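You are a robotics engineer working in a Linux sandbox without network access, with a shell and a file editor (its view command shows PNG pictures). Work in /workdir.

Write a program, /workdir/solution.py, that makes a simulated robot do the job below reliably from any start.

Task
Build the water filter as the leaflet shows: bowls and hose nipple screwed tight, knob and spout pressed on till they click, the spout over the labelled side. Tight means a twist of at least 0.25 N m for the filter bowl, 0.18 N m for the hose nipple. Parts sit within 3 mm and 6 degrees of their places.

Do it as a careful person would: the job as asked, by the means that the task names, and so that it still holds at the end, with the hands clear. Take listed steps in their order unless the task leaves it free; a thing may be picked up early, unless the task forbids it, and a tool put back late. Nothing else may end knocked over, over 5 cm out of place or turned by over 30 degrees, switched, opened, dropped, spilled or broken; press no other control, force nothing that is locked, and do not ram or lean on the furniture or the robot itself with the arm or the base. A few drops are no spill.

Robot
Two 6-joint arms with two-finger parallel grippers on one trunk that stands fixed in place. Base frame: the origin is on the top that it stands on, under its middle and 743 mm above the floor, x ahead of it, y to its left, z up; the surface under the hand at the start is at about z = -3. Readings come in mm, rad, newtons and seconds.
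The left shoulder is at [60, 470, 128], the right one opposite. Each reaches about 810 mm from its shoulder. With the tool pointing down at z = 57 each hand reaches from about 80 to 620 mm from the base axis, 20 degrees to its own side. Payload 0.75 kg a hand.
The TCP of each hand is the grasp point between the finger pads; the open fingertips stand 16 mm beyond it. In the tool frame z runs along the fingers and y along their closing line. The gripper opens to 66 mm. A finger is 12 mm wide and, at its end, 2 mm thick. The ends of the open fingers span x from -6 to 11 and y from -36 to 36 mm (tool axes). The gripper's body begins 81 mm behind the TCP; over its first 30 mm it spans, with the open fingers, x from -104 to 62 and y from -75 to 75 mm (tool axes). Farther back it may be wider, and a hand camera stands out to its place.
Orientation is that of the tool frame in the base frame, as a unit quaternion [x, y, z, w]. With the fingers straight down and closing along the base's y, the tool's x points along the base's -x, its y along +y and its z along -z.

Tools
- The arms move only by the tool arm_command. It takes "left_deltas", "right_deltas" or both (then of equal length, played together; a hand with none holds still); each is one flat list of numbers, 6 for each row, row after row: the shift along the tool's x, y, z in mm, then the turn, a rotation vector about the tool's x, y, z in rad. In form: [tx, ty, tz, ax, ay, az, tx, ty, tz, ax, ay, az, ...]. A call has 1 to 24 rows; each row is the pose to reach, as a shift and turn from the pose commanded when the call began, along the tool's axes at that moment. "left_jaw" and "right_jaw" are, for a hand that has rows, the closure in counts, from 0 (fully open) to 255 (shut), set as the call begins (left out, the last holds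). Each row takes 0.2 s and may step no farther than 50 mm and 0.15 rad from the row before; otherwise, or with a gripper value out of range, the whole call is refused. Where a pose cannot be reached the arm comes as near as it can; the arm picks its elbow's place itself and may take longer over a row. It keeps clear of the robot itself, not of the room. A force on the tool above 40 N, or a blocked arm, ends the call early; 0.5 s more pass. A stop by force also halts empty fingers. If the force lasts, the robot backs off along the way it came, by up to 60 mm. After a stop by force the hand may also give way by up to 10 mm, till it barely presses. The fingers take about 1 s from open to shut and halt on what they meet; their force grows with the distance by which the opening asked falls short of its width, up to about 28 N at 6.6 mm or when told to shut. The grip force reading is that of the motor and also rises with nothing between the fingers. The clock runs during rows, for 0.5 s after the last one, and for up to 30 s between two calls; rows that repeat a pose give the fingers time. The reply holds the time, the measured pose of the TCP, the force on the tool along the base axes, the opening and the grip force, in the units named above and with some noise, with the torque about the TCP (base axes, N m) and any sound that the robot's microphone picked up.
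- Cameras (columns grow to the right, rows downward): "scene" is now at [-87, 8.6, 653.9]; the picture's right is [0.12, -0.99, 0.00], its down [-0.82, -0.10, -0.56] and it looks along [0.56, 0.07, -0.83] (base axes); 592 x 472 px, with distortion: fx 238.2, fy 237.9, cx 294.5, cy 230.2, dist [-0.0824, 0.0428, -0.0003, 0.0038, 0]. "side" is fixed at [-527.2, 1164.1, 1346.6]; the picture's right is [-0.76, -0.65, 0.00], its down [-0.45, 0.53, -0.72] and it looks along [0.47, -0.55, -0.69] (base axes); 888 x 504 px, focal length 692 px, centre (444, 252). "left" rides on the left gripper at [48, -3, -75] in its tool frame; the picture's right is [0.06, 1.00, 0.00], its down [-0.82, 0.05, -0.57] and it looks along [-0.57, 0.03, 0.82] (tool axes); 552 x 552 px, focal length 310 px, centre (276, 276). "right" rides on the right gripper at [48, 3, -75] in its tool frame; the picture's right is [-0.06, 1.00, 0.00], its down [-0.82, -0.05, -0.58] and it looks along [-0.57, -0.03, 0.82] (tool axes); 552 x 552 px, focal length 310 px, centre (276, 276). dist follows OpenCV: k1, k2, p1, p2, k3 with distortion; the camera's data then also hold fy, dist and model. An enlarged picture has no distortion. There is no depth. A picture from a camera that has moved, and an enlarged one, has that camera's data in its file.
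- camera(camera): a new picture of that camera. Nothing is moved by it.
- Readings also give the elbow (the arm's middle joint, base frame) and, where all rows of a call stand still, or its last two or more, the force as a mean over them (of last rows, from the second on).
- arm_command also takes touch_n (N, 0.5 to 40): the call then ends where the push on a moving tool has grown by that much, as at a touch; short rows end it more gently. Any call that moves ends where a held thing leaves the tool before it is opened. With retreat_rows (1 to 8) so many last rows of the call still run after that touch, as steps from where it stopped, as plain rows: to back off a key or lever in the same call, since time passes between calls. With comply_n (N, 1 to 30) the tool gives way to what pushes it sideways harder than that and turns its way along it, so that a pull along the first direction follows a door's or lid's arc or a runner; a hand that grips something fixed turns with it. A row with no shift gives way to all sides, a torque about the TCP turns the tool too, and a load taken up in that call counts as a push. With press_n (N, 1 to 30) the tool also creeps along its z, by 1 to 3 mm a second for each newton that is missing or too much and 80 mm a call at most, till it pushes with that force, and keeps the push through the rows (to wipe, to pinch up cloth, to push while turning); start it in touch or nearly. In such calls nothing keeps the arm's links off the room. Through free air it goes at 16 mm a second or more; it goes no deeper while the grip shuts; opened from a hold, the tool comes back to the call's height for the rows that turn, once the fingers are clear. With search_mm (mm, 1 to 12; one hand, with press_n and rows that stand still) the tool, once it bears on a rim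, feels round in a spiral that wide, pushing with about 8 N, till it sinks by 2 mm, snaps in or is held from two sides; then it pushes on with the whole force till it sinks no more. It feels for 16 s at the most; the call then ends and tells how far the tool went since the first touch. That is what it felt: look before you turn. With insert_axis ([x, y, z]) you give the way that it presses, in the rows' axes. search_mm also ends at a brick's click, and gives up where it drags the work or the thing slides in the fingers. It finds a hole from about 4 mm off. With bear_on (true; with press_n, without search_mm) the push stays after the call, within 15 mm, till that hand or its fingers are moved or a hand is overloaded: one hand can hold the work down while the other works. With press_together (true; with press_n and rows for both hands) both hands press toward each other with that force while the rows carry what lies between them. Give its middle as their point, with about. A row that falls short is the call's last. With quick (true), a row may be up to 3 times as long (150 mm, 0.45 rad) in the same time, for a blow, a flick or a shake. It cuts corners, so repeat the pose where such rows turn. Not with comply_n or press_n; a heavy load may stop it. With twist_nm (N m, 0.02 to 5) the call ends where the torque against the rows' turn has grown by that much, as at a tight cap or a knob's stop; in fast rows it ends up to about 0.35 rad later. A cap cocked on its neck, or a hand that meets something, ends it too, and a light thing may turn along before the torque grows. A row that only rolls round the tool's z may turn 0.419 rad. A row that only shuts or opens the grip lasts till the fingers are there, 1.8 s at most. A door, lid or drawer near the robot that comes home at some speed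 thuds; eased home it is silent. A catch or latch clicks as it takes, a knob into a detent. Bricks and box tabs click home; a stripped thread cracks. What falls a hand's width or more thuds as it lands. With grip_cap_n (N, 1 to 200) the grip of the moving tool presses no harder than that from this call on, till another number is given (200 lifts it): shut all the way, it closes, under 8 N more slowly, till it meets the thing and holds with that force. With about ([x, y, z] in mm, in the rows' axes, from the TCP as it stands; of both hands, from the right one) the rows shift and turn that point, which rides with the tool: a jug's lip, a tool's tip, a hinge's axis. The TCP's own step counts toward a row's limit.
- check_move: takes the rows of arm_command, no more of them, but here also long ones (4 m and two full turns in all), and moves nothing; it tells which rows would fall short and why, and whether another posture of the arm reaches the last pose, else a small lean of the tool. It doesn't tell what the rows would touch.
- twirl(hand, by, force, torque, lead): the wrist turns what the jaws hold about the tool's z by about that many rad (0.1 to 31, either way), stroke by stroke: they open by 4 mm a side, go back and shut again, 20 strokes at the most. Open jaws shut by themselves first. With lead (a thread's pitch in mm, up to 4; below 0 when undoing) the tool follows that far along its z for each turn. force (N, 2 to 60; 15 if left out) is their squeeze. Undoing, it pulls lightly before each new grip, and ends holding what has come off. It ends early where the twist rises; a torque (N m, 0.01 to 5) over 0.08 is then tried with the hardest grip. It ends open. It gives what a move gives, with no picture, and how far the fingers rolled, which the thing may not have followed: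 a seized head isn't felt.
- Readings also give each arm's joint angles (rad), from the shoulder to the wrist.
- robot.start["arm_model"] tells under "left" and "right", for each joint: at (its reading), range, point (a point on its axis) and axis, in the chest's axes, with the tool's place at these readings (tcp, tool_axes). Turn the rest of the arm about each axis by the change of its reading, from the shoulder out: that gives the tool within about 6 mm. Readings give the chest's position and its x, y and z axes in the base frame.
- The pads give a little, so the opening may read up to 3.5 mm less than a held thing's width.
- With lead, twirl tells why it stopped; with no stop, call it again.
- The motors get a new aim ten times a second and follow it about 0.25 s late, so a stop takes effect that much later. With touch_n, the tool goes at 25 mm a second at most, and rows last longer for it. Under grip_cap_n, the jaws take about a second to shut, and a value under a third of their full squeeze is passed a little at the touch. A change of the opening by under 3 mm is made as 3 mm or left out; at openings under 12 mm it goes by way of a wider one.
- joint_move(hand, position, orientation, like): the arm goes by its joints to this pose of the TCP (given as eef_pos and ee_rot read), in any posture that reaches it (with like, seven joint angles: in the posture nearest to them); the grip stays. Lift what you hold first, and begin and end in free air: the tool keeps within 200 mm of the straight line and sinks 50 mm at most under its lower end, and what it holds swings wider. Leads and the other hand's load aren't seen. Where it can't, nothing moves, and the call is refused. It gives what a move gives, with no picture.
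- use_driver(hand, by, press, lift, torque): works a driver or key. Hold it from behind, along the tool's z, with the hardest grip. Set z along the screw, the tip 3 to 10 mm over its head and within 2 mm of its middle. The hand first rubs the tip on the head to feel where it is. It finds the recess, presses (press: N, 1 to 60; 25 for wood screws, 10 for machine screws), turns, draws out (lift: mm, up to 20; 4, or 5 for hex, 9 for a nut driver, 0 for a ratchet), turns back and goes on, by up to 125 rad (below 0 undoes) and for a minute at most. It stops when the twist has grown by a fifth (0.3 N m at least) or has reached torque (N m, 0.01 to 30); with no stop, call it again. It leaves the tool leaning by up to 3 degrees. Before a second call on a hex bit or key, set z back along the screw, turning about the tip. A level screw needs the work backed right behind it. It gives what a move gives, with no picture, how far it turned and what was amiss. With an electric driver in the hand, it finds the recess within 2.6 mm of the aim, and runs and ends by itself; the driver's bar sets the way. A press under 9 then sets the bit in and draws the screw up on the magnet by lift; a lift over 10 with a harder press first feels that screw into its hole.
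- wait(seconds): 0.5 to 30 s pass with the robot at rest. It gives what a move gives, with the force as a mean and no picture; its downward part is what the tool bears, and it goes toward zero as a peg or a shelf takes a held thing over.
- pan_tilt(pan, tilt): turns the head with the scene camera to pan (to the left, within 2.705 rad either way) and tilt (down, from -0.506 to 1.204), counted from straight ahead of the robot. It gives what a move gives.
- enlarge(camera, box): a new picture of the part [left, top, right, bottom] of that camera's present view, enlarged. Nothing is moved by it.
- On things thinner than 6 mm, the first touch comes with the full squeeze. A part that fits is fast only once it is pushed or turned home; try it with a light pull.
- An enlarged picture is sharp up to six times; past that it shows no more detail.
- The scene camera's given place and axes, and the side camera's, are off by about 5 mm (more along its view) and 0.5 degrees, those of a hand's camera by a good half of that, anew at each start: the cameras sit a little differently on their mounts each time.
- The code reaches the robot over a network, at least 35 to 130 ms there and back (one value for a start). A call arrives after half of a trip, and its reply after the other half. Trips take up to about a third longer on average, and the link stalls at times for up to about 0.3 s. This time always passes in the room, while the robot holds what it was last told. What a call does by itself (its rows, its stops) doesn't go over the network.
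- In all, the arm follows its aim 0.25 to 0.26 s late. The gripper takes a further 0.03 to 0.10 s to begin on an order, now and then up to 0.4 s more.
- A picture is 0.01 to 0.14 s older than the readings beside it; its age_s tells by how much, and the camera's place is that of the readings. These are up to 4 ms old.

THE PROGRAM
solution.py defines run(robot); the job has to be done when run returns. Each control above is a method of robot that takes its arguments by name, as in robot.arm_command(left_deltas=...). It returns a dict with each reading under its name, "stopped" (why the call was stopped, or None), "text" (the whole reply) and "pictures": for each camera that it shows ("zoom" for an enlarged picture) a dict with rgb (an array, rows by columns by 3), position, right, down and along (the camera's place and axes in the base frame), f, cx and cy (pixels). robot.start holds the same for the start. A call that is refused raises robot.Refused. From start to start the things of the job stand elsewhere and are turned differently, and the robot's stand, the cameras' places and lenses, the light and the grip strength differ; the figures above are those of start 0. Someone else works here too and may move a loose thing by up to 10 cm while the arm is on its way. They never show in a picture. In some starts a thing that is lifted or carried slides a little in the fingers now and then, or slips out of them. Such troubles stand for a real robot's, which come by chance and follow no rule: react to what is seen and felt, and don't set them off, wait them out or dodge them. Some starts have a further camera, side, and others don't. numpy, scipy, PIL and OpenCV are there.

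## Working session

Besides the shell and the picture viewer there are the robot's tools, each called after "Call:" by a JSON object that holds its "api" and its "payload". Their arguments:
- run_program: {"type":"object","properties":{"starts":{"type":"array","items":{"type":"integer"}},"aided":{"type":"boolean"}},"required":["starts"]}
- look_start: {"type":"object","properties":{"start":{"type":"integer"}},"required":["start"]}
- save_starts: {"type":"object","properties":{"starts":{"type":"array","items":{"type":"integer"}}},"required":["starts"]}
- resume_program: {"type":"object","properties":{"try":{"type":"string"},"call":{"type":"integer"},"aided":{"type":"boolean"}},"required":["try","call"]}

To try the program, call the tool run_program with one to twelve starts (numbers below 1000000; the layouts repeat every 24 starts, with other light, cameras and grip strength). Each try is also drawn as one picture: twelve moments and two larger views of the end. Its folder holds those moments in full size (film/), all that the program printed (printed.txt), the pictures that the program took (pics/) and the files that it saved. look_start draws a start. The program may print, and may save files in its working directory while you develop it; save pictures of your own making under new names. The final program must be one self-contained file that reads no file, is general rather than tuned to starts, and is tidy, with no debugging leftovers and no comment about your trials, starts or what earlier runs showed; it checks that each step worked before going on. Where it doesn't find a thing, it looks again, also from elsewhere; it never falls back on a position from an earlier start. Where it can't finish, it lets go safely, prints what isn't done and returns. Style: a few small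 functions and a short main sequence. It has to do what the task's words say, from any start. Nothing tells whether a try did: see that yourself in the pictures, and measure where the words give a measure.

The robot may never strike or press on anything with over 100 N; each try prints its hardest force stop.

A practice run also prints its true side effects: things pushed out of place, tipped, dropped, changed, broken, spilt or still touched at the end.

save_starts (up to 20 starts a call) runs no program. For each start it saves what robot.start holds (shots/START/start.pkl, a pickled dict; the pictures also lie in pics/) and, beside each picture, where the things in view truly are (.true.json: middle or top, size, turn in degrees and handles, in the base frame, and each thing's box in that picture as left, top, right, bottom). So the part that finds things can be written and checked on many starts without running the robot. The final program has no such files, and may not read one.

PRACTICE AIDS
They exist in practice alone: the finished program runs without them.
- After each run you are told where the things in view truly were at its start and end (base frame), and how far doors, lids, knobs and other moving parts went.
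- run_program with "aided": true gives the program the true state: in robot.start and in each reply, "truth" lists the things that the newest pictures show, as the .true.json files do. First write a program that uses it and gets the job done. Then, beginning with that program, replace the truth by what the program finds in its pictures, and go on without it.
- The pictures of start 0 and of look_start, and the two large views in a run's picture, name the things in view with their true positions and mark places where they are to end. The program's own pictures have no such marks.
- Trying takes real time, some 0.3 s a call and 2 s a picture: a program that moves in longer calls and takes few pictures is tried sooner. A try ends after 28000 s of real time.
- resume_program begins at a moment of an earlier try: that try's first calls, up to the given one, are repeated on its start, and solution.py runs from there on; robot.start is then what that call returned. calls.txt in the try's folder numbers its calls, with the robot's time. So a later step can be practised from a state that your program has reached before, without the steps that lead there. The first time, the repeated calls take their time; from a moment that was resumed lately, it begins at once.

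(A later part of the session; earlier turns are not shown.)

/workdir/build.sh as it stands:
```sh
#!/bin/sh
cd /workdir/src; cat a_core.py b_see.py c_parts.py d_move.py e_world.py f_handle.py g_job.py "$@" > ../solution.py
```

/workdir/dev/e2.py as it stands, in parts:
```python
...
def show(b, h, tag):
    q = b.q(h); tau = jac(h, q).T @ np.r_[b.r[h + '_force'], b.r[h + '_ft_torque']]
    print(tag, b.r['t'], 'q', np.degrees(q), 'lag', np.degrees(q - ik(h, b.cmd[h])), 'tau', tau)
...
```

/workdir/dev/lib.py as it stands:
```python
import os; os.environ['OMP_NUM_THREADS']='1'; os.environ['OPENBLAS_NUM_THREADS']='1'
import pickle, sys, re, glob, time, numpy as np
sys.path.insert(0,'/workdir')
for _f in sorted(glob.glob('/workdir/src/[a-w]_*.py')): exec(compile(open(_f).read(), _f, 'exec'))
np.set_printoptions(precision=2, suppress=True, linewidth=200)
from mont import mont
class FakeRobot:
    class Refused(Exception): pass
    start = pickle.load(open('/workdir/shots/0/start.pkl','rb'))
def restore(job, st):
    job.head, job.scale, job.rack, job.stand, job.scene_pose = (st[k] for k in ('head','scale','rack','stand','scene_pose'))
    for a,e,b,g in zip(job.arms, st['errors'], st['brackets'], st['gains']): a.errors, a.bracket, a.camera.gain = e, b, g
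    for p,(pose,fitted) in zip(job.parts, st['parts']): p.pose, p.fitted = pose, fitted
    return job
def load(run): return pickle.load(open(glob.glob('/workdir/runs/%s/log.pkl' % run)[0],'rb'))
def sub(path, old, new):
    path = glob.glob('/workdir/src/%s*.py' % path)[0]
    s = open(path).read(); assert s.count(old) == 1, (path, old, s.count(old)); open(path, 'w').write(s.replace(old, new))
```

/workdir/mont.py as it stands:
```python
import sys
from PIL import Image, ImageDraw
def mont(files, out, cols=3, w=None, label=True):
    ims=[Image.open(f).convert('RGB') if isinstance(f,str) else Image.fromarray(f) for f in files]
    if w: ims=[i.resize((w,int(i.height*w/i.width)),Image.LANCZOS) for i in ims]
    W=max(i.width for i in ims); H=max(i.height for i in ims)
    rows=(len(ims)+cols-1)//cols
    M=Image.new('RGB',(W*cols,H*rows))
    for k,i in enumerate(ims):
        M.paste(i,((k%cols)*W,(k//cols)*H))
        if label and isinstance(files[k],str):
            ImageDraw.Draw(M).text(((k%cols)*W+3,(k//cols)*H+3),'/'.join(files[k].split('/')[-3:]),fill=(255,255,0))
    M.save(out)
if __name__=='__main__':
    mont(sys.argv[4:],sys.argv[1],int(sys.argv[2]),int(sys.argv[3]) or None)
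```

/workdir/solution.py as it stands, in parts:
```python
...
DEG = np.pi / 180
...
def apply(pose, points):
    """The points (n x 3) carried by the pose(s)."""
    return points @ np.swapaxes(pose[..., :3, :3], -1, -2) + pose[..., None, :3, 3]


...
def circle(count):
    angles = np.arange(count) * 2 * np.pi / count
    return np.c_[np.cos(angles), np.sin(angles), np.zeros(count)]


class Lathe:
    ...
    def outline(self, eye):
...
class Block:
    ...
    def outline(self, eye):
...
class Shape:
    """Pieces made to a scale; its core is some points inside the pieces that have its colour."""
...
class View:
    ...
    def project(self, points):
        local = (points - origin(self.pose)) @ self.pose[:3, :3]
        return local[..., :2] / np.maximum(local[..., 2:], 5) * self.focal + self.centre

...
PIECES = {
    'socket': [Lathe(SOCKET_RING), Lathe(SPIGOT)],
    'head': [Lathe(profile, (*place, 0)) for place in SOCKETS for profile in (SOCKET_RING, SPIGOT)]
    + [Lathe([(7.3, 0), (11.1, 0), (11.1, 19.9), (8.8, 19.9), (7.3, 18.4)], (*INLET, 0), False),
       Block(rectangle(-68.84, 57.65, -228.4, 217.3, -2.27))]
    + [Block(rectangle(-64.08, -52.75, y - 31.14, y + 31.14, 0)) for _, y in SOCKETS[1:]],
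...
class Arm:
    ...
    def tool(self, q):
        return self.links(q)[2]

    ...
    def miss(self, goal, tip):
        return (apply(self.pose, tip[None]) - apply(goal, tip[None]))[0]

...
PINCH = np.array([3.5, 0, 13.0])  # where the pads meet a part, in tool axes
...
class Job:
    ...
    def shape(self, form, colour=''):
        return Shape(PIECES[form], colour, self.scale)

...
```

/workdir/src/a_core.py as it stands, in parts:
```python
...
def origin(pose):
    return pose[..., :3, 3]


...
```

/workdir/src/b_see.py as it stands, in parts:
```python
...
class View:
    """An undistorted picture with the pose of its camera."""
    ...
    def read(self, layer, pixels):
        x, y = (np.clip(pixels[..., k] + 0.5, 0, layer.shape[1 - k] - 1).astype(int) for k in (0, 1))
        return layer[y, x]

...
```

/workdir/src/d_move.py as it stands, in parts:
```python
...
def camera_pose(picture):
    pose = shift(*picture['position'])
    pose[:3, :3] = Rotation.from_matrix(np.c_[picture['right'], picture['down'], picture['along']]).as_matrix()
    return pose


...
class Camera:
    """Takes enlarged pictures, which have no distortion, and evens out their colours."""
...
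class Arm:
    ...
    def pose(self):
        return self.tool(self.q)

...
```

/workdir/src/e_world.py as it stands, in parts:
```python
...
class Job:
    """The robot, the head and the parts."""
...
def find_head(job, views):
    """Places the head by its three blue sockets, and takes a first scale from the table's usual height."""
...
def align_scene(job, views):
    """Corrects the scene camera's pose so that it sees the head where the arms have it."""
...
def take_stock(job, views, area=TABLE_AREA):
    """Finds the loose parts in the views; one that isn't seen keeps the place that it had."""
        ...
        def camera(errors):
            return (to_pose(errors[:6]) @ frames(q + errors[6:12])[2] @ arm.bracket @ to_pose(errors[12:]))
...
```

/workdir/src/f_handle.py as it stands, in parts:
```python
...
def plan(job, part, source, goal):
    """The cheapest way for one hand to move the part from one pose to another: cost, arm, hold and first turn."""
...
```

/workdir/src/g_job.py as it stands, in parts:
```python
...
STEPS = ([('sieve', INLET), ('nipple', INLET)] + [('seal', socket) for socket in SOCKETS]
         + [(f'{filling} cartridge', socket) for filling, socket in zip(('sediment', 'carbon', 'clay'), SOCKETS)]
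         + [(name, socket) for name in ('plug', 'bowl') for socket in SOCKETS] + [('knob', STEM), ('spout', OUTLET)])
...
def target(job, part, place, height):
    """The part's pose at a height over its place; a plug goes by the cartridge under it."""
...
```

```bash
cd /workdir && cat > dev/t_states.py <<'EOF'
exec(open('/workdir/dev/lib.py').read())
def state(job):
    return dict(head=job.head, scale=job.scale, rack=job.rack, stand=job.stand, scene_pose=job.scene_pose, errors=[a.errors for a in job.arms], brackets=[a.bracket for a in job.arms], gains=[a.camera.gain for a in job.arms] + [job.scene.gain], parts=[(p.pose, p.fitted) for p in job.parts])
for n in map(int, sys.argv[1:]):
    D=pickle.load(open(f'/workdir/runs/014_start{n}/tiles.pkl','rb')); V=[View(p,camera_pose(p)) for p,t in D[:8]]
    job=Job(FakeRobot); job.scene=Camera(job.link,'scene',D[0][0]); job.scene_pose=V[0].pose
    find_head(job,V); align_scene(job,V); take_stock(job,V)
    pickle.dump(state(job),open(f'/workdir/tmp/state{n}.pkl','wb'))
    print(n,[p.name for p in job.parts if p.pose is None], job.rack is not None, 'spout z', job.parts[-1].pose[2,3]-job.table, flush=True)
EOF
(python3 dev/t_states.py 24 25 26 27 28 29 & python3 dev/t_states.py 30 31 32 33 34 35; wait)
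cat > dev/t_plan.py <<'EOF'
exec(open('/workdir/dev/lib.py').read())
def tilt(h): return np.arctan2(h[0,2]*-1, -h[2,2])
for n in map(int, sys.argv[1:]):
    job=restore(Job(FakeRobot),pickle.load(open(f'/workdir/tmp/state{n}.pkl','rb'))); t0=time.time(); out=[]
    for name,place in STEPS:
        loose = sorted((p for p in job.parts if p.name == name and not p.fitted), key=lambda p: -p.pose[1, 3])
        for part in loose:
            goal=target(job,part,place,part.kind.rest)
            c,arm,held,turn=plan(job,part,part.pose,goal)
            if np.isfinite(c): break
        out.append('%s %s%.1f t%.2f'%(name[:3],arm.name[0],c,tilt(held))+(' %s>%s'%(origin(part.pose)[:2].round(),origin(goal)[:2].round()) if c>9 else ''))
        part.pose=target(job,part,place,part.kind.seat); part.fitted=True
    print(n,origin(job.head).round(),'%.0fs'%(time.time()-t0),' | '.join(out),flush=True)
EOF
(python3 dev/t_plan.py 24 25 26 27 28 29 & python3 dev/t_plan.py 30 31 32 33 34 35; wait)
```

```text
24 [] True spout z 17.179318684667493
30 [] True spout z 16.436387193803007
25 [] True spout z 16.270678443473678
31 [] False spout z 16.374930526262553
26 [] True spout z 17.909184627768155
32 [] True spout z 16.124777874082447
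27 [] True spout z 16.33982555767151
33 [] True spout z 16.380850221096225
28 [] True spout z 16.708429219521577
34 [] True spout z 18.36744186902613
29 [] True spout z 15.475839630596413
35 [] False spout z 17.093103077772753
24 [293. 110.  35.] 4s sie l0.9 t0.15 | nip l0.2 t0.00 | sea l3.8 t0.00 | sea l3.8 t0.00 | sea l3.8 t0.00 | sed l0.1 t0.15 | car l0.1 t0.15 | cla l0.1 t0.15 | plu l8.4 t0.60 | plu l1.2 t0.15 | plu r1.4 t0.15 | bow l0.1 t0.15 | bow l1.2 t0.60 | bow r1.0 t0.45 | kno r0.7 t-0.15 | spo r3.0 t0.75
30 [299. 141.  33.] 4s sie l0.8 t0.00 | nip l0.2 t0.00 | sea l4.4 t0.15 | sea l4.5 t-0.15 | sea l4.4 t-0.15 | sed l0.2 t0.15 | car l0.3 t0.15 | cla l0.1 t0.15 | plu l2.3 t0.45 | plu l1.3 t0.15 | plu l1.6 t0.30 | bow l0.3 t0.30 | bow l1.5 t0.60 | bow r1.2 t0.60 | kno r0.8 t-0.15 | spo r3.1 t0.75
25 [294.  22.  34.] 3s sie l0.8 t0.00 | nip l1.5 t0.15 | sea l4.9 t-0.15 | sea l5.0 t-0.15 | sea l4.8 t0.15 | sed l0.1 t0.15 | car l0.1 t0.15 | cla l0.7 t0.45 | plu l1.8 t0.45 | plu r2.9 t0.30 | plu r1.3 t0.00 | bow l1.8 t0.75 | bow r1.1 t0.60 | bow r0.3 t0.15 | kno r0.7 t-0.15 | spo r2.5 t0.75
31 [306. 120.  33.] 3s sie l2.0 t-0.15 | nip l0.2 t0.00 | sea l8.7 t-0.15 | sea l3.3 t0.00 | sea l3.3 t0.00 | sed l0.1 t0.15 | car l0.4 t0.30 | cla l0.1 t0.15 | plu l1.3 t0.15 | plu r3.7 t0.45 | plu r1.8 t0.30 | bow l0.3 t0.30 | bow l1.5 t0.60 | bow r1.2 t0.60 | kno r0.7 t-0.15 | spo r2.4 t0.75
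26 [277. -82.  32.] 3s sie l3.5 t-0.30 | nip l0.4 t0.15 | sea l7.3 t0.30 | sea l5.1 t0.30 | sea l6.8 t0.60 | sed l0.1 t0.15 | car l0.9 t0.30 | cla r0.2 t0.15 | plu r2.1 t0.30 | plu r4.6 t-0.60 | plu r1.5 t0.00 | bow r0.7 t0.45 | bow r0.1 t0.15 | bow r0.1 t0.15 | kno r0.7 t-0.15 | spo r2.8 t0.75
32 [268. 161.  32.] 4s sie l3.0 t-0.60 | nip l0.7 t0.15 | sea l4.9 t0.15 | sea l5.7 t0.00 | sea l5.6 t0.00 | sed l0.2 t0.15 | car l0.1 t0.15 | cla l0.1 t0.15 | plu l1.5 t0.00 | plu l1.7 t0.30 | plu r2.0 t0.30 | bow l0.1 t0.15 | bow l0.6 t0.45 | bow r1.2 t0.60 | kno r0.8 t-0.15 | spo r2.7 t0.75
27 [280. 100.  34.] 3s sie l0.8 t0.00 | nip l0.3 t0.00 | sea l4.2 t-0.15 | sea l4.4 t-0.15 | sea l4.1 t0.00 | sed l0.2 t0.15 | car l0.1 t0.15 | cla l0.1 t0.15 | plu l1.2 t0.15 | plu l2.0 t0.45 | plu r1.4 t0.15 | bow l0.6 t0.45 | bow r2.0 t0.75 | bow r0.7 t0.45 | kno r0.7 t-0.15 | spo r3.1 t0.75
33 [270. -44.  31.] 3s sie l0.9 t0.15 | nip l0.2 t0.00 | sea l5.5 t-0.15 | sea l5.6 t-0.15 | sea l6.6 t0.45 | sed l0.1 t0.15 | car l0.4 t0.15 | cla l1.2 t0.60 | plu r2.0 t0.30 | plu r1.4 t0.00 | plu r2.0 t-0.15 | bow r1.0 t0.45 | bow r0.4 t0.15 | bow r0.1 t0.15 | kno r8.3 t-0.60 | spo r2.4 t0.75
28 [288. 121.  36.] 3s sie l1.7 t0.15 | nip l0.2 t0.00 | sea l3.7 t0.00 | sea l3.7 t0.00 | sea l3.7 t0.00 | sed l0.2 t0.15 | car l0.2 t0.15 | cla l0.1 t0.15 | plu l1.1 t0.15 | plu l1.6 t0.45 | plu r2.4 t0.45 | bow l0.6 t0.45 | bow l2.1 t0.75 | bow r1.1 t0.60 | kno r0.5 t0.00 | spo r3.2 t0.90
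34 [305.  89.  35.] 3s sie l0.8 t0.00 | nip l0.2 t0.00 | sea l4.3 t0.15 | sea l4.3 t0.15 | sea l4.2 t0.00 | sed l0.1 t0.15 | car l0.4 t0.30 | cla l0.1 t0.15 | plu l1.2 t0.15 | plu r2.3 t0.45 | plu r2.1 t-0.15 | bow l0.2 t0.15 | bow l1.8 t0.75 | bow r0.6 t0.45 | kno r0.7 t-0.15 | spo r2.8 t0.75
29 [272. 164.  32.] 4s sie l1.4 t-0.15 | nip l0.3 t0.00 | sea l4.6 t0.15 | sea l4.8 t0.00 | sea l5.0 t-0.15 | sed l0.1 t0.15 | car l0.1 t0.15 | cla l0.1 t0.15 | plu l1.3 t0.15 | plu l1.7 t0.30 | plu l1.9 t0.45 | bow l0.1 t0.15 | bow l0.6 t0.45 | bow r1.0 t0.60 | kno r0.8 t-0.15 | spo r2.8 t0.75
35 [280. 175.  32.] 3s sie l4.1 t-0.45 | nip l0.3 t0.00 | sea l8.7 t-0.15 | sea l3.5 t0.00 | sea l3.6 t-0.15 | sed l0.2 t0.15 | car l0.1 t0.15 | cla l0.1 t0.15 | plu l1.4 t0.15 | plu l1.6 t0.30 | plu l1.6 t0.30 | bow l0.1 t0.15 | bow l1.1 t0.60 | bow r1.8 t0.60 | kno r0.8 t-0.15 | spo r2.5 t0.75
```

```bash
cd /workdir && cat > src/z_dev.py <<'EOF'


# ---- development only
import pickle, sys, time, traceback, base64
np.set_printoptions(precision=1, suppress=True, linewidth=200)
DEV = dict(n=0, t=0, views=[], fits=[], calls=[], truth=[], job=None, states=[])
LOG = open('log.txt', 'w')
def say(*a): print('[%d %.0fs]' % (DEV['n'], DEV['t']), *a, file=LOG, flush=True)
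def stack(k=6):
    f = sys._getframe(2); names = []
    while f and len(names) < k:
        if f.f_code.co_name not in names[-1:] and f.f_code.co_name != 'wrapped': names.append(f.f_code.co_name)
        f = f.f_back
    return names
def hook(owner, name, before=None, after=None):
    space = globals() if owner is None else None
    inner = space[name] if owner is None else getattr(owner, name)
    def wrapped(*a, **k):
        memo = before(*a, **k) if before else None
        out = inner(*a, **k)
        if after: after(out, memo, *a, **k)
        return out
    if owner is None: space[name] = wrapped
    else: setattr(owner, name, wrapped)
def a_call(r, memo, self, control, **kw):
    DEV['n'] += 1; DEV['t'] = self.readings['t']
    if r.get('truth'): DEV['truth'] = r['truth']
    DEV['calls'].append(dict(n=DEV['n'], control=control, by=stack(), kw=kw, r={k: v for k, v in r.items() if k != 'pictures'}))
    news = [l for l in r['text'].split('\n') if control in ('arm_command', 'joint_move') and l and not l.startswith(('left_', 'right_', 'chest', 'head pan', 'left joints', 'right joints', 't:'))]
    if news or r.get('stopped'): say('NEWS', stack()[1:5], r.get('stopped'), news)
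hook(Link, 'call', None, a_call)
def form(shape): return next((k for k, p in PIECES.items() if p is shape.pieces), 'fingers')
def a_refine(out, memo, views, shape, pose, spread, frame=None, reaches=None):
    for v in views:
        if not hasattr(v, 'id'):
            v.id = len(DEV['views'])
            DEV['views'].append(dict(n=DEV['n'], f=v.focal, cx=v.centre[0] + .5, cy=v.centre[1] + .5, clear=cv2.imencode('.png', v.clear)[1], jpg=cv2.imencode('.jpg', np.clip(v.rgb * .8, 0, 255).astype(np.uint8), [1, 95, 7, 0x111111])[1]))
    DEV['fits'].append(dict(n=DEV['n'], by=stack(8), views=[(v.id, v.pose, [(form(s), p) for s, p in v.blockers]) for v in views], form=form(shape), colour=shape.colour, scale=shape.scale, start=pose, spread=spread, frame=frame, pose=out[0], share=out[1]))
hook(None, 'refine', None, a_refine)
hook(None, 'sighting', None, lambda out, memo, *a, **k: DEV['fits'][-1].update(score=out[0]))
hook(Job, '__init__', None, lambda out, memo, self, robot: DEV.update(job=self))
def state(job):
    return dict(n=DEV['n'], head=job.head, scale=job.scale, rack=job.rack, stand=job.stand, scene_pose=job.scene_pose, errors=[a.errors for a in job.arms], brackets=[a.bracket for a in job.arms], gains=[a.camera.gain for a in job.arms] + [job.scene.gain], parts=[(p.pose, p.fitted) for p in job.parts], arms=[(a.aim, a.aim_known, a.opening, a.droop.copy(), a.friction.copy()) for a in job.arms])
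def b_fit(job, name, place): DEV['states'].append(state(job)); say('=== STEP', STEPS.index((name, place)), name)
hook(None, 'fit', b_fit)
def tl(pose): return pose[:2, 2] / DEG
def a_examine(out, memo, job, arm, part, *a, **k):
    F = [f for f in DEV['fits'][-4:] if f['n'] == DEV['n']]
    for f in F: f['chosen'] = f['pose'] is part.pose
    rel = inv(job.head) @ part.pose
    say(' see', stack()[0], part.name[:6], arm.name[0], 'score', ' '.join('%.2f' % f.get('score', 0) for f in F), 'moved', origin(part.pose - memo), 'tilt', tl(part.pose), 'head', origin(rel) / job.scale, 'gap %.1f' % arm.gap)
hook(None, 'examine', lambda job, arm, part, *a, **k: part.pose, a_examine)
hook(Arm, 'settle', lambda *a, **k: DEV['n'], lambda out, n, arm, goal, tip, *a, **k: say('   settle', stack()[0], DEV['n'] - n, arm.miss(goal, tip)))
hook(None, 'lower', None, lambda out, memo, arm, goal, held, *a, **k: say('  lowered', arm.miss(goal @ inv(held), origin(held)), 'F', arm.link.readings[arm.name + '_force']))
hook(None, 'take', lambda job, arm, part, held, *a: say(' take', part.name, arm.name, origin(part.pose), 'tilt %.2f' % np.arctan2(-held[0, 2], -held[2, 2])))
hook(Arm, 'push', None, lambda out, memo, arm, q, force: say('   push', force, arm.miss(arm.tool(q), PINCH), 'F', arm.link.readings[arm.name + '_force']))
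hook(Arm, 'roll', lambda arm, *a, **k: arm.q, lambda out, q, arm, *a, **k: k and say('   rolled %.2f' % (arm.q - q)[5], 'z %.1f' % ((arm.pose - DEV['job'].head)[2, 3] / DEV['job'].scale), 'F', arm.link.readings[arm.name + '_force'], 'M', arm.link.readings[arm.name + '_ft_torque'], arm.gap))
hook(Trouble, '__init__', lambda self, *a: say('TROUBLE', *a, stack()))
RESUME = None
def resumed(robot):
    st = pickle.loads(base64.b64decode(RESUME))
    pictures = {name: robot.camera(camera=name)['pictures'][name] for name in ('left', 'right', 'scene')}
    robot.start = dict(robot.wait(seconds=.5), pictures=pictures)
    DEV['n'] = st['n'] + 4
    global get_bearings
    def get_bearings(job):
        job.head, job.scale, job.rack, job.stand, job.scene_pose = (st[k] for k in ('head', 'scale', 'rack', 'stand', 'scene_pose'))
        job.scene = Camera(job.link, 'scene', pictures['scene']); job.scene.gain = st['gains'][2]
        for a, e, b, g, s in zip(job.arms, st['errors'], st['brackets'], st['gains'], st['arms']):
            a.errors, a.bracket, a.camera.gain = e, b, g; a.aim, a.aim_known, a.opening, a.droop, a.friction = s
        for p, (pose, fitted) in zip(job.parts, st['parts']): p.pose, p.fitted = pose, fitted
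    done = sum(f for _, f in st['parts'])
    global fit
    inner = fit
    def fit(job, name, place):
        if done <= STEPS.index((name, place)) < done + st['count']: inner(job, name, place)
_run = run
def run(robot):
    t0 = time.time()
    try:
        if RESUME: resumed(robot)
        _run(robot)
    except Exception: traceback.print_exc(file=LOG); print(traceback.format_exc()[-200:])
    job = DEV.pop('job'); DEV['state'] = state(job); pickle.dump(DEV, open('log.pkl', 'wb')); LOG.flush()
    print('fitted %d, real %.0f s, cpu %.0f' % (sum(p.fitted for p in job.parts), time.time() - t0, time.process_time()))
EOF
cat > dev/resume.py <<'EOF'
# usage: resume.py RUN STEP COUNT  -> builds solution.py, prints the call number
exec(open('/workdir/dev/lib.py').read())
import base64, subprocess
D = load(sys.argv[1]); st = next(s for s in D['states'] if sum(f for _, f in s['parts']) == int(sys.argv[2])); st['count'] = int(sys.argv[3])
subprocess.run(['/workdir/build.sh', *sys.argv[4:], 'z_dev.py'])
s = open('/workdir/solution.py').read().replace('RESUME = None', 'RESUME = %r' % base64.b64encode(pickle.dumps(st)))
open('/workdir/solution.py', 'w').write(s); print('call', st['n'])
EOF
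cat >> dev/lib.py <<'EOF'
def view_of(D, entry, scale):
    k, pose, blockers = entry; d = D['views'][k]
    v = View(dict(d, rgb=np.zeros((8,8,3))), pose); v.rgb = cv2.imdecode(d['jpg'], 1).astype(np.float32) / .8; v.clear = cv2.imdecode(d['clear'], 0)
    v.blockers = [(Shape(PIECES[f], '', scale), p) for f, p in blockers]; return v
def draw(v,S,p,size=300,half=None,dots=True):
    P,_=v.outline(S,p); uv=v.project(apply(p,P if len(P) else S.core)); lo,hi=uv.min(0),uv.max(0); m=(lo+hi)/2; h=half or (hi-lo).max()*.7; k=size/2/h
    im=cv2.warpAffine(np.clip(v.rgb,0,255).astype(np.uint8),np.array([[k,0,size/2-m[0]*k],[0,k,size/2-m[1]*k]]),(size,size))
    for u,c in zip((uv-m)*k+size/2,v.read(v.clear,uv)) if dots else (): cv2.circle(im,tuple(np.round(u*16).astype(int)),14,(0,255,0) if c else (255,0,255),-1,cv2.LINE_AA,4)
    return im
def shape_of(f): return Shape(PIECES[f['form']], f['colour'], f['scale'])
def label(im, text): cv2.putText(im, text, (3, 12), 0, .4, (0,0,0), 3); cv2.putText(im, text, (3, 12), 0, .4, (255,255,0), 1); return im
def sheet(ims, out='/workdir/tmp/s.png', cols=5):
    ims = list(ims); ims += [np.zeros_like(ims[0])] * (-len(ims) % cols if len(ims) > cols else 0)
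    cv2.imwrite(out, np.vstack([np.hstack(ims[i:i+cols]) for i in range(0, len(ims), cols)])[..., ::-1])
EOF
cat > dev/show.py <<'EOF'
# usage: show.py RUN from to [size cols]
exec(open('/workdir/dev/lib.py').read())
D = load(sys.argv[1]); a, b = int(sys.argv[2]), int(sys.argv[3]); size = int(sys.argv[4]) if len(sys.argv) > 4 else 250
ims = []
for n in sorted({f['n'] for f in D['fits'] if a <= f['n'] <= b and 'examine' in f['by']}):
    f = max((f for f in D['fits'] if f['n'] == n and 'examine' in f['by']), key=lambda f: (f.get('chosen', 0), f.get('score', 0)))
    for e in f['views']: ims.append(label(draw(view_of(D, e, f['scale']), shape_of(f), f['pose'], size), '%d %s %.2f' % (n, f['by'][f['by'].index('examine') + 1], f.get('score', 0))))
sheet(ims, cols=int(sys.argv[5]) if len(sys.argv) > 5 else 5)
EOF
./build.sh z_dev.py; python3 -c "import solution" ; rm -f log.txt; head -12 runs/015_start0/calls.txt | cut -c1-100
```

```text
1 0.8 s joint_move
2 2.8 s arm_command
3 3.6 s joint_move
4 5.5 s arm_command
5 6.6 s pan_tilt
6 6.7 s camera
7 6.7 s enlarge
8 6.8 s enlarge
9 6.9 s enlarge
10 7.0 s enlarge
11 7.0 s enlarge
12 7.1 s enlarge
```

Call:
{"api": "run_program", "payload": {"starts": [0,25,29,34], "aided": true}}

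```text
start 0: the program ran to its end; ended at 513 s after 384 calls; force stops 0; side effects: wf plug1 is still touched; picture: runs/017_start0/film.png
truly, at the start (base frame, mm): rubber seal middle [242.0, 575.0, 16.0], turned -91.0 degrees; sediment cartridge middle [477.0, 290.0, 50.0], turned -60.0 degrees; end plug middle [95.0, -93.0, 11.0], turned -56.0 degrees; rubber seal middle [241.0, 495.0, 16.0], turned -91.0 degrees; carbon cartridge middle [475.0, 401.0, 50.0], turned -105.0 degrees; end plug middle [423.0, -52.0, 11.0], turned -90.0 degrees; rubber seal middle [239.0, 414.0, 16.0], turned -91.0 degrees; clay cartridge middle [412.0, 197.0, 50.0], turned -95.0 degrees; end plug middle [290.0, -177.0, 11.0], turned -107.0 degrees; inlet sieve middle [418.0, 310.0, 12.0], turned -73.0 degrees; filter bowl middle [416.0, 57.0, 72.0], turned -60.0 degrees; filter bowl middle [510.0, -7.0, 72.0], turned -99.0 degrees; filter bowl middle [425.0, -155.0, 72.0], turned -55.0 degrees; hose nipple middle [345.0, 463.0, 21.0], turned -108.0 degrees; filter tap knob middle [119.0, -180.0, 9.0], turned -65.0 degrees; filter spout middle [307.0, -303.0, 107.0], turned -87.0 degrees
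truly, at the end (base frame, mm): rubber seal middle [304.0, 204.0, 38.0], turned 38.0 degrees; sediment cartridge middle [306.0, 205.0, 89.0], turned -79.0 degrees; end plug middle [95.0, -93.0, 11.0], turned -56.0 degrees; rubber seal middle [299.0, 105.0, 38.0], turned -150.0 degrees; carbon cartridge middle [299.0, 103.0, 89.0], turned -154.0 degrees; end plug middle [423.0, -52.0, 43.0], turned -90.0 degrees; rubber seal middle [293.0, 4.0, 38.0], turned -111.0 degrees; clay cartridge middle [292.0, 2.0, 89.0], turned -113.0 degrees; end plug middle [290.0, -177.0, 11.0], turned -107.0 degrees; inlet sieve middle [311.0, 287.0, 56.0], turned -121.0 degrees; filter bowl middle [416.0, 57.0, 72.0], turned -60.0 degrees; filter bowl middle [510.0, -7.0, 72.0], turned -99.0 degrees; filter bowl middle [425.0, -155.0, 72.0], turned -55.0 degrees; hose nipple middle [311.0, 287.0, 71.0], turned -112.0 degrees; filter tap knob middle [119.0, -180.0, 9.0], turned -65.0 degrees; filter spout middle [307.0, -303.0, 107.0], turned -87.0 degrees
m, goal, solids, opening, load, up, berth / 2)
  File "solution.py", line 801, in route
    raise Trouble(f'the {arm.name} arm finds no clear way')
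<run_path>.Trouble: the left arm finds no clear way

fitted 8, real 474 s, cpu 97

start 25: the program ran to its end; ended at 205 s after 120 calls; force stops 0; side effects: wf nipple is still touched; picture: runs/017_start25/film.png
truly, at the start (base frame, mm): rubber seal middle [204.0, 449.0, 16.0], turned -101.0 degrees; sediment cartridge middle [445.0, 196.0, 50.0], turned -84.0 degrees; end plug middle [158.0, -170.0, 12.0], turned -129.0 degrees; rubber seal middle [190.0, 378.0, 16.0], turned -101.0 degrees; carbon cartridge middle [434.0, 345.0, 50.0], turned -87.0 degrees; end plug middle [171.0, -258.0, 12.0], turned -122.0 degrees; rubber seal middle [176.0, 307.0, 16.0], turned -101.0 degrees; clay cartridge middle [437.0, 90.0, 50.0], turned -63.0 degrees; end plug middle [332.0, -246.0, 12.0], turned -93.0 degrees; inlet sieve middle [339.0, 311.0, 13.0], turned -97.0 degrees; filter bowl middle [411.0, -118.0, 70.0], turned -98.0 degrees; filter bowl middle [531.0, -155.0, 70.0], turned -95.0 degrees; filter bowl middle [416.0, -238.0, 70.0], turned -122.0 degrees; hose nipple middle [461.0, 280.0, 21.0], turned -61.0 degrees; filter tap knob middle [298.0, -308.0, 10.0], turned -69.0 degrees; filter spout middle [378.0, -430.0, 104.0], turned -102.0 degrees
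truly, at the end (base frame, mm): rubber seal middle [204.0, 449.0, 16.0], turned -101.0 degrees; sediment cartridge middle [445.0, 196.0, 50.0], turned -84.0 degrees; end plug middle [158.0, -170.0, 12.0], turned -129.0 degrees; rubber seal middle [190.0, 378.0, 16.0], turned -101.0 degrees; carbon cartridge middle [434.0, 345.0, 50.0], turned -87.0 degrees; end plug middle [171.0, -258.0, 12.0], turned -122.0 degrees; rubber seal middle [176.0, 307.0, 16.0], turned -101.0 degrees; clay cartridge middle [437.0, 90.0, 50.0], turned -63.0 degrees; end plug middle [332.0, -246.0, 12.0], turned -93.0 degrees; inlet sieve middle [289.0, 187.0, 55.0], turned -130.0 degrees; filter bowl middle [411.0, -118.0, 70.0], turned -98.0 degrees; filter bowl middle [531.0, -155.0, 70.0], turned -95.0 degrees; filter bowl middle [416.0, -238.0, 70.0], turned -122.0 degrees; hose nipple middle [290.0, 183.0, 88.0], turned 132.0 degrees; filter tap knob middle [298.0, -308.0, 10.0], turned -69.0 degrees; filter spout middle [378.0, -430.0, 104.0], turned -102.0 degrees
b, arm, part, take(job, arm, part, held, turn), goal, depth)
  File "solution.py", line 1280, in put
    raise Trouble(f'the {part.name} does not go in')
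<run_path>.Trouble: the nipple does not go in

fitted 1, real 205 s, cpu 56

start 29: the program ran to its end; ended at 498 s after 356 calls; force stops 0; side effects: wf plug0 is still touched; picture: runs/017_start29/film.png
truly, at the start (base frame, mm): rubber seal middle [208.0, 581.0, 15.0], turned -93.0 degrees; sediment cartridge middle [404.0, 409.0, 45.0], turned -94.0 degrees; end plug middle [149.0, 26.0, 9.0], turned -112.0 degrees; rubber seal middle [205.0, 506.0, 15.0], turned -93.0 degrees; carbon cartridge middle [421.0, 491.0, 45.0], turned -101.0 degrees; end plug middle [236.0, -157.0, 9.0], turned -98.0 degrees; rubber seal middle [201.0, 431.0, 15.0], turned -93.0 degrees; clay cartridge middle [408.0, 276.0, 45.0], turned -70.0 degrees; end plug middle [281.0, -88.0, 9.0], turned -94.0 degrees; inlet sieve middle [394.0, 356.0, 10.0], turned -79.0 degrees; filter bowl middle [384.0, 133.0, 64.0], turned -93.0 degrees; filter bowl middle [425.0, -22.0, 64.0], turned -116.0 degrees; filter bowl middle [516.0, -32.0, 64.0], turned -86.0 degrees; hose nipple middle [354.0, 501.0, 18.0], turned -66.0 degrees; filter tap knob middle [296.0, -163.0, 7.0], turned -53.0 degrees; filter spout middle [289.0, -279.0, 96.0], turned -62.0 degrees
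truly, at the end (base frame, mm): rubber seal middle [266.0, 247.0, 33.0], turned -136.0 degrees; sediment cartridge middle [265.0, 249.0, 96.0], turned -120.0 degrees; end plug middle [265.0, 248.0, 150.0], turned -96.0 degrees; rubber seal middle [267.0, 156.0, 34.0], turned -76.0 degrees; carbon cartridge middle [267.0, 156.0, 79.0], turned -163.0 degrees; end plug middle [236.0, -157.0, 9.0], turned -98.0 degrees; rubber seal middle [268.0, 65.0, 35.0], turned -149.0 degrees; clay cartridge middle [267.0, 65.0, 79.0], turned -100.0 degrees; end plug middle [281.0, -88.0, 9.0], turned -94.0 degrees; inlet sieve middle [264.0, 323.0, 50.0], turned -4.0 degrees; filter bowl middle [384.0, 133.0, 64.0], turned -93.0 degrees; filter bowl middle [425.0, -22.0, 64.0], turned -116.0 degrees; filter bowl middle [516.0, -32.0, 64.0], turned -86.0 degrees; hose nipple middle [264.0, 323.0, 64.0], turned 60.0 degrees; filter tap knob middle [296.0, -163.0, 7.0], turned -53.0 degrees; filter spout middle [289.0, -279.0, 96.0], turned -62.0 degrees
job, arm, part, take(job, arm, part, held, turn), goal, depth)
  File "solution.py", line 1280, in put
    raise Trouble(f'the {part.name} does not go in')
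<run_path>.Trouble: the plug does not go in

fitted 8, real 499 s, cpu 98

start 34: the program ran to its end; ended at 129 s after 56 calls; force stops 0; side effects: none; picture: runs/017_start34/film.png
truly, at the start (base frame, mm): rubber seal middle [273.0, 530.0, 11.0], turned -101.0 degrees; sediment cartridge middle [433.0, 330.0, 46.0], turned -106.0 degrees; end plug middle [143.0, -60.0, 7.0], turned -104.0 degrees; rubber seal middle [258.0, 454.0, 11.0], turned -101.0 degrees; carbon cartridge middle [488.0, 393.0, 46.0], turned -104.0 degrees; end plug middle [275.0, -188.0, 7.0], turned -116.0 degrees; rubber seal middle [244.0, 379.0, 11.0], turned -101.0 degrees; clay cartridge middle [437.0, 245.0, 46.0], turned -120.0 degrees; end plug middle [378.0, -194.0, 7.0], turned -78.0 degrees; inlet sieve middle [356.0, 365.0, 8.0], turned -125.0 degrees; filter bowl middle [433.0, 74.0, 68.0], turned -95.0 degrees; filter bowl middle [422.0, -112.0, 68.0], turned -102.0 degrees; filter bowl middle [461.0, -222.0, 68.0], turned -96.0 degrees; hose nipple middle [355.0, 467.0, 17.0], turned -79.0 degrees; filter tap knob middle [139.0, -149.0, 5.0], turned -113.0 degrees; filter spout middle [397.0, -374.0, 103.0], turned -78.0 degrees
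truly, at the end (base frame, mm): rubber seal middle [273.0, 530.0, 11.0], turned -101.0 degrees; sediment cartridge middle [433.0, 330.0, 46.0], turned -106.0 degrees; end plug middle [143.0, -60.0, 7.0], turned -104.0 degrees; rubber seal middle [258.0, 454.0, 11.0], turned -101.0 degrees; carbon cartridge middle [488.0, 393.0, 46.0], turned -104.0 degrees; end plug middle [275.0, -188.0, 7.0], turned -116.0 degrees; rubber seal middle [244.0, 379.0, 11.0], turned -101.0 degrees; clay cartridge middle [437.0, 245.0, 46.0], turned -120.0 degrees; end plug middle [378.0, -194.0, 7.0], turned -78.0 degrees; inlet sieve middle [341.0, 428.0, 8.0], turned -128.0 degrees; filter bowl middle [433.0, 74.0, 68.0], turned -95.0 degrees; filter bowl middle [422.0, -112.0, 68.0], turned -102.0 degrees; filter bowl middle [461.0, -222.0, 68.0], turned -96.0 degrees; hose nipple middle [355.0, 467.0, 17.0], turned -79.0 degrees; filter tap knob middle [139.0, -149.0, 5.0], turned -113.0 degrees; filter spout middle [397.0, -374.0, 103.0], turned -78.0 degrees
   return measure_hold(job, arm, part, held)
  File "solution.py", line 1218, in measure_hold
    raise Trouble(f'the {part.name} is not in the hand')
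<run_path>.Trouble: the sieve is not in the hand

fitted 0, real 130 s, cpu 44
```

```bash
cd /workdir && cut -c1-200 runs/017_start0/log.txt | grep -v "^  File\|^    " | head -120
```

```text
[49 104s] === STEP 0 sieve
[49 104s]  take sieve left [417.4 312.3  -4. ] tilt 0.15
[52 125s]  see take sieve l score 0.65 0.62 moved [-0.9 -0.3 -1.1] tilt [ 0.6 -0.2] head [105.  214.1 -40.5] gap 40.0
[54 128s]    settle take 1 [-0.   0.9 -1.2]
[57 131s]    settle take 2 [-0.6 -0.7  0.6]
[60 134s]  see measure_hold sieve l score 0.57 0.53 moved [-1.4  0.8 -1.2] tilt [ 5.4 -2.5] head [106.3 213.1  -5.1] gap 8.2
[62 139s]  see measure_hold sieve l score 0.53 0.53 moved [ 0.2  0.2 -1.6] tilt [ 1.  -3.1] head [  0.6 185.6  33.4] gap 8.2
[67 144s]    settle put 4 [ 0.5 -0.2  0.5]
[73 149s]   lowered [ 0.  -0.3  0.1] F [-4.5, 0.4, 2.7]
[78 153s]  see leave sieve l score 0.73 0.73 moved [ 0.4 -0.1 -0.6] tilt [ 1.1 -0.9] head [  0.1 184.    4.5] gap 40.2
[78 153s] === STEP 1 nipple
[78 153s]  take nipple left [344.3 466.3  -3.9] tilt 0.00
[80 160s]  see take nipple l score 0.42 0.32 moved [-1.6 -0.4  0.7] tilt [ 0.5 -0.1] head [ 20.4 362.3 -38.7] gap 49.2
[82 163s]    settle take 1 [-0.1  0.7  1.7]
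[84 165s]    settle take 1 [ 0.4 -0.2  0.2]
[87 168s]  see measure_hold nipple l score 0.42 0.43 moved [-0.1  0.8 -3.3] tilt [ 2.2 -0.2] head [ 21.3 362.8  -6.6] gap 30.2
[89 174s]  see measure_hold nipple l score 0.42 0.40 moved [-0.1  0.  -0.4] tilt [-0.1  0.1] head [ -0.6 184.1  47.9] gap 30.2
[97 181s]    settle put 7 [ 0.3 -0.2 -0.5]
[100 183s]   lowered [ 0.7 -0.1 -1.1] F [-3.2, 1.2, 1.3]
[105 187s]  see leave nipple l score 0.41 0.38 moved [0.2 0.8 0.8] tilt [-0.5 -0.8] head [ -0.2 184.9  17.8] gap 50.2
[107 196s]    settle screw 1 [ 0.3  0.4 -0.5]
[112 200s]    settle screw 4 [0.2 0.4 0.7]
[114 202s]    push 6 [-0.1 -0.  -0.2] F [0.2, -1.0, 6.2]
[115 206s]    rolled 5.68 z 43.5 F [2.0, -3.2, 3.9] M [-0.18, 0.2, 0.15] 31.0
[121 214s]    settle screw 4 [-0.1 -0.6  0.2]
[123 215s]    push 6 [ 0.  -0.1 -0.2] F [-1.6, 1.6, 5.7]
[124 219s]    rolled 5.69 z 41.5 F [4.7, -5.1, 7.4] M [-0.06, 0.12, 0.09] 31.0
[130 226s]    settle screw 4 [-0.4 -0.5 -0.5]
[132 228s]    push 6 [ 0.  -0.1 -0.1] F [3.8, -2.3, 6.5]
[133 232s]    rolled 5.68 z 38.7 F [4.4, -2.7, 2.3] M [-0.15, 0.16, 0.12] 31.0
[141 241s]    settle screw 6 [-0.2  0.1  0.2]
[143 243s]    push 6 [-0.1 -0.1 -0.1] F [3.7, -2.7, 6.7]
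[144 245s] NEWS ['roll', 'screw', 'fit', 'run'] stopped in row 6 (left hand): the torque grew by the amount asked; the commanded pose is now the measured one ['stopped in row 6 (left hand): the torque
[144 245s]    rolled 1.80 z 38.6 F [-1.5, 0.7, 0.8] M [0.02, -0.03, -0.35] 30.2
[149 250s]    settle screw 2 [-0.2  0.5  0.3]
[151 251s]    push 6 [-0.1 -0.1 -0.1] F [2.6, -0.5, 8.3]
[152 252s] NEWS ['roll', 'screw', 'fit', 'run'] stopped in row 3 (left hand): the torque grew by the amount asked; the commanded pose is now the measured one ['stopped in row 3 (left hand): the torque
[152 252s]    rolled 0.07 z 38.4 F [0.0, 1.7, 0.5] M [0.08, -0.1, -0.43] 31.0
[156 256s]  see screw nipple l score 0.40 0.34 moved [0.1 0.2 0.9] tilt [-0.1 -1.3] head [ -0.2 184.3  12. ] gap 66.0
[156 256s] === STEP 2 seal
[156 256s]  take seal left [241.4 578.7  13.2] tilt 0.15
[158 262s]  see take seal l score 0.85 0.85 moved [-1.4 -0.8 -0.1] tilt [0.3 0.1] head [-90.  466.6 -22.4] gap 40.0
[159 264s]    settle take 0 [-0.8 -0.6 -1. ]
[161 266s]    settle take 1 [-0.3  0.8  0.3]
[164 268s]  see measure_hold seal l score 0.62 0.62 moved [-0.5 -0.1  0.3] tilt [0.3 0.2] head [-89.9 466.3  13.1] gap 4.0
[167 279s]  see measure_hold seal l score 0.68 0.55 moved [-0.4 -0.1 -0.7] tilt [0.2 0.1] head [ -1.6 100.   34.7] gap 4.0
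[169 281s]    settle put 1 [-0.   0.4  0.1]
[171 283s]   lowered [-0.3 -0.2  0.3] F [0.1, 1.2, 2.6]
[176 287s]  see leave seal l score 0.92 0.92 moved [-1.4 -0.6 -0.6] tilt [-0.   0.2] head [ -1.4 100.3  -1. ] gap 40.0
[176 287s] === STEP 3 seal
[176 287s]  take seal left [240.1 498.   13. ] tilt 0.00
[178 294s]  see take seal l score 0.86 0.86 moved [-1.4 -0.  -0.1] tilt [-0.3 -0.4] head [-85.6 386.8 -22.6] gap 40.0
[180 297s]    settle take 1 [0.9 0.4 0.2]
[183 300s]    settle take 2 [ 0.2  0.3 -0. ]
[186 303s]  see measure_hold seal l score 0.62 0.63 moved [ 0.1  0.  -1.5] tilt [-0.1  2.3] head [-84.8 386.1  11.5] gap 4.0
[188 310s]  see measure_hold seal l score 0.77 0.60 moved [ 0.3 -0.1  1.1] tilt [-2.  -0.4] head [-1.   0.  37.3] gap 4.0
[194 315s]    settle put 5 [-0.3 -0.3  0.5]
[196 316s]   lowered [-0.7  1.  -2.9] F [-4.4, 7.4, -0.6]
[201 321s]  see leave seal l score 0.91 0.91 moved [0.7 1.4 1.7] tilt [-3.1 -2. ] head [0.6 1.5 1.2] gap 40.0
[207 327s]    settle tamp 4 [ 0.1 -0.5 -0.1]
[209 330s]    push 4 [ 0.7 -0.4  0.7] F [0.0, -0.4, 3.2]
[212 333s]  see tamp seal l score 0.91 0.91 moved [ 0.5  1.8 -0.7] tilt [-0.4  0.7] head [ 0.4  1.8 -1.1] gap 52.0
[212 333s] === STEP 4 seal
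[212 333s]  take seal left [238.5 417.1  12.9] tilt 0.00
[214 340s]  see take seal l score 0.87 0.87 moved [-0.8  0.2  0.2] tilt [0.1 0.1] head [-80.9 306.3 -22.3] gap 40.0
[217 343s]    settle take 2 [ 0.2 -0.   0.1]
[218 344s]    settle take 0 [-0.8  0.2 -0.7]
[221 347s]  see measure_hold seal l score 0.70 0.61 moved [0.  0.6 0.9] tilt [-0.6  0.5] head [-79.9 306.9  14.6] gap 4.0
[223 354s]  see measure_hold seal l score 0.78 0.44 moved [ 0.5 -0.3  0.2] tilt [-0.2 -0. ] head [   0.4 -102.8   37.6] gap 4.0
[226 357s]    settle put 2 [ 0.5  0.  -0.1]
[228 358s]   lowered [ 0.9 -0.1  0.5] F [0.6, -0.4, -0.1]
[233 363s]  see leave seal l score 0.88 0.88 moved [ 1.2  1.  -0.4] tilt [0.3 0.4] head [  1.1 -99.9  -0.8] gap 40.0
[233 363s] === STEP 5 sediment cartridge
[233 363s]  take sediment cartridge left [476.4 293.   -3.9] tilt 0.15
[235 368s]  see take sedime l score 0.93 0.93 moved [-1.6 -0.2 -0.5] tilt [ 0.2 -0. ] head [164.6 199.1 -39.9] gap 63.0
[237 370s]    settle take 1 [ 0.2  0.1 -0.4]
[240 373s]    settle take 2 [0.  0.  0.3]
[243 376s]  see measure_hold sedime l score 0.80 0.80 moved [ 0.1  0.  -0.4] tilt [0.6 0. ] head [163.4 199.1 -10.2] gap 43.5
[245 381s]  see measure_hold sedime l score 0.75 0.75 moved [-0.5 -0.2  0.3] tilt [ 0.2 -0.1] head [ 0.2 99.5 30.1] gap 43.5
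[255 389s]    settle put 9 [-1.1 -1.   1.2]
[263 395s]   lowered [0.5 0.4 0.2] F [-2.3, 2.0, 5.4]
[268 400s]  see leave sedime l score 0.81 0.77 moved [ 1.   0.5 -0.2] tilt [0.2 0. ] head [  1.  101.5  -0.9] gap 62.5
[268 400s] === STEP 6 carbon cartridge
[268 400s]  take carbon cartridge left [474.9 404.7  -4.4] tilt 0.15
[270 402s]  see take carbon l score 0.79 0.78 moved [-1.7 -0.6 -0.3] tilt [ 0.2 -0. ] head [155.  310.  -40.2] gap 62.5
[276 408s]    settle take 5 [ 0.9 -0.4  0.4]
[279 411s]    settle take 2 [-0.5 -0.4 -0.4]
[282 414s]  see measure_hold carbon l score 0.83 0.83 moved [-0.9  0.2 -0.3] tilt [0.5 0.1] head [153.7 310.4  -6.7] gap 44.0
[284 420s]  see measure_hold carbon l score 0.66 0.66 moved [ 0.2  0.  -0. ] tilt [-0.2  0.3] head [ 1.5  2.  36.2] gap 44.0
[290 425s]    settle put 5 [-0.2 -0.5 -0. ]
[295 429s]   lowered [ 1.5 -0.6 10.7] F [2.1, -4.3, 2.2]
[297 431s]  see measure_hold carbon l score 0.63 0.63 moved [-0.4  0.  -0. ] tilt [-0.  -0.2] head [ 1.  -0.2 29.4] gap 44.0
[305 437s]    settle put 7 [-0.1 -0.5  1.2]
[313 444s]   lowered [ 0.4 -1.4 -0.1] F [2.3, -3.7, 4.5]
[318 448s]  see leave carbon l score 0.68 0.68 moved [ 0.8 -0.9 -0.5] tilt [0.2 0.1] head [ 0.9 -0.8 -1.2] gap 63.0
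[318 448s] === STEP 7 clay cartridge
[318 448s]  take clay cartridge left [411.3 199.5  -4.3] tilt 0.15
[320 451s]  see take clay c l score 0.83 0.83 moved [-1.  -0.2  0.1] tilt [0.2 0. ] head [106.9 101.1 -39.6] gap 63.0
[323 454s]    settle take 2 [0.  0.1 0.4]
[325 456s]    settle take 1 [0.5 0.2 0.7]
[328 460s]  see measure_hold clay c l score 0.74 0.73 moved [-0.2  0.6 -0.6] tilt [ 0.6 -0.4] head [105.  102.5  -9.5] gap 43.5
[330 464s]  see measure_hold clay c l score 0.72 0.75 moved [ 0.3  0.  -0.2] tilt [-0.1  0. ] head [  0.7 -99.6  39.8] gap 43.5
[338 471s]    settle put 7 [-0.2 -0.3 -0.2]
[342 474s]   lowered [ 0.8 -2.  15.2] F [2.6, -3.4, 2.0]
[344 476s]  see measure_hold clay c l score 0.75 0.75 moved [-0.3  0.7  0.1] tilt [ 0.3 -0.2] head [   0.3 -101.2   29. ] gap 43.5
[352 482s]    settle put 7 [ 0.2 -0.2 -0.8]
[356 485s]   lowered [-0.3  0.7 14.2] F [2.9, -6.8, 1.6]
[358 487s]  see measure_hold clay c l score 0.76 0.75 moved [ 0.7 -0.7 -0.1] tilt [-0.2  0.2] head [   0.9 -100.8   28.9] gap 43.5
[360 489s]    settle put 1 [-0.   0.2 -0.2]
[368 495s]   lowered [0.4 0.1 0.3] F [-0.3, -0.5, 1.3]
[373 499s]  see leave clay c l score 0.85 0.84 moved [ 0.7 -0.9 -0.1] tilt [0.2 0.2] head [   0.8 -101.9   -0.8] gap 62.5
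[373 499s] === STEP 8 plug
[373 499s]  take plug left [419.4 -49.8  -3.7] tilt 0.60
[375 504s]  see take plug l score 0.64 0.68 moved [ 1.4 -0.  -1. ] tilt [-0.8 -0.2] head [ 135.2 -146.6  -40.2] gap 40.5
[378 508s]    settle take 2 [ 0.1  0.7 -2. ]
[381 510s]    settle take 2 [-0.4 -0.  -0.2]
[384 513s]  see measure_hold plug l score 0.46 0.42 moved [0.1 0.1 0.7] tilt [ 0.5 -0.4] head [ 135.1 -145.8   -7.5] gap 12.0
[384 513s] TROUBLE the left arm finds no clear way ['route', 'go', 'put', 'move', 'fit', 'run']
Traceback (most recent call last):
<run_path>.Trouble: the left arm finds no clear way
```

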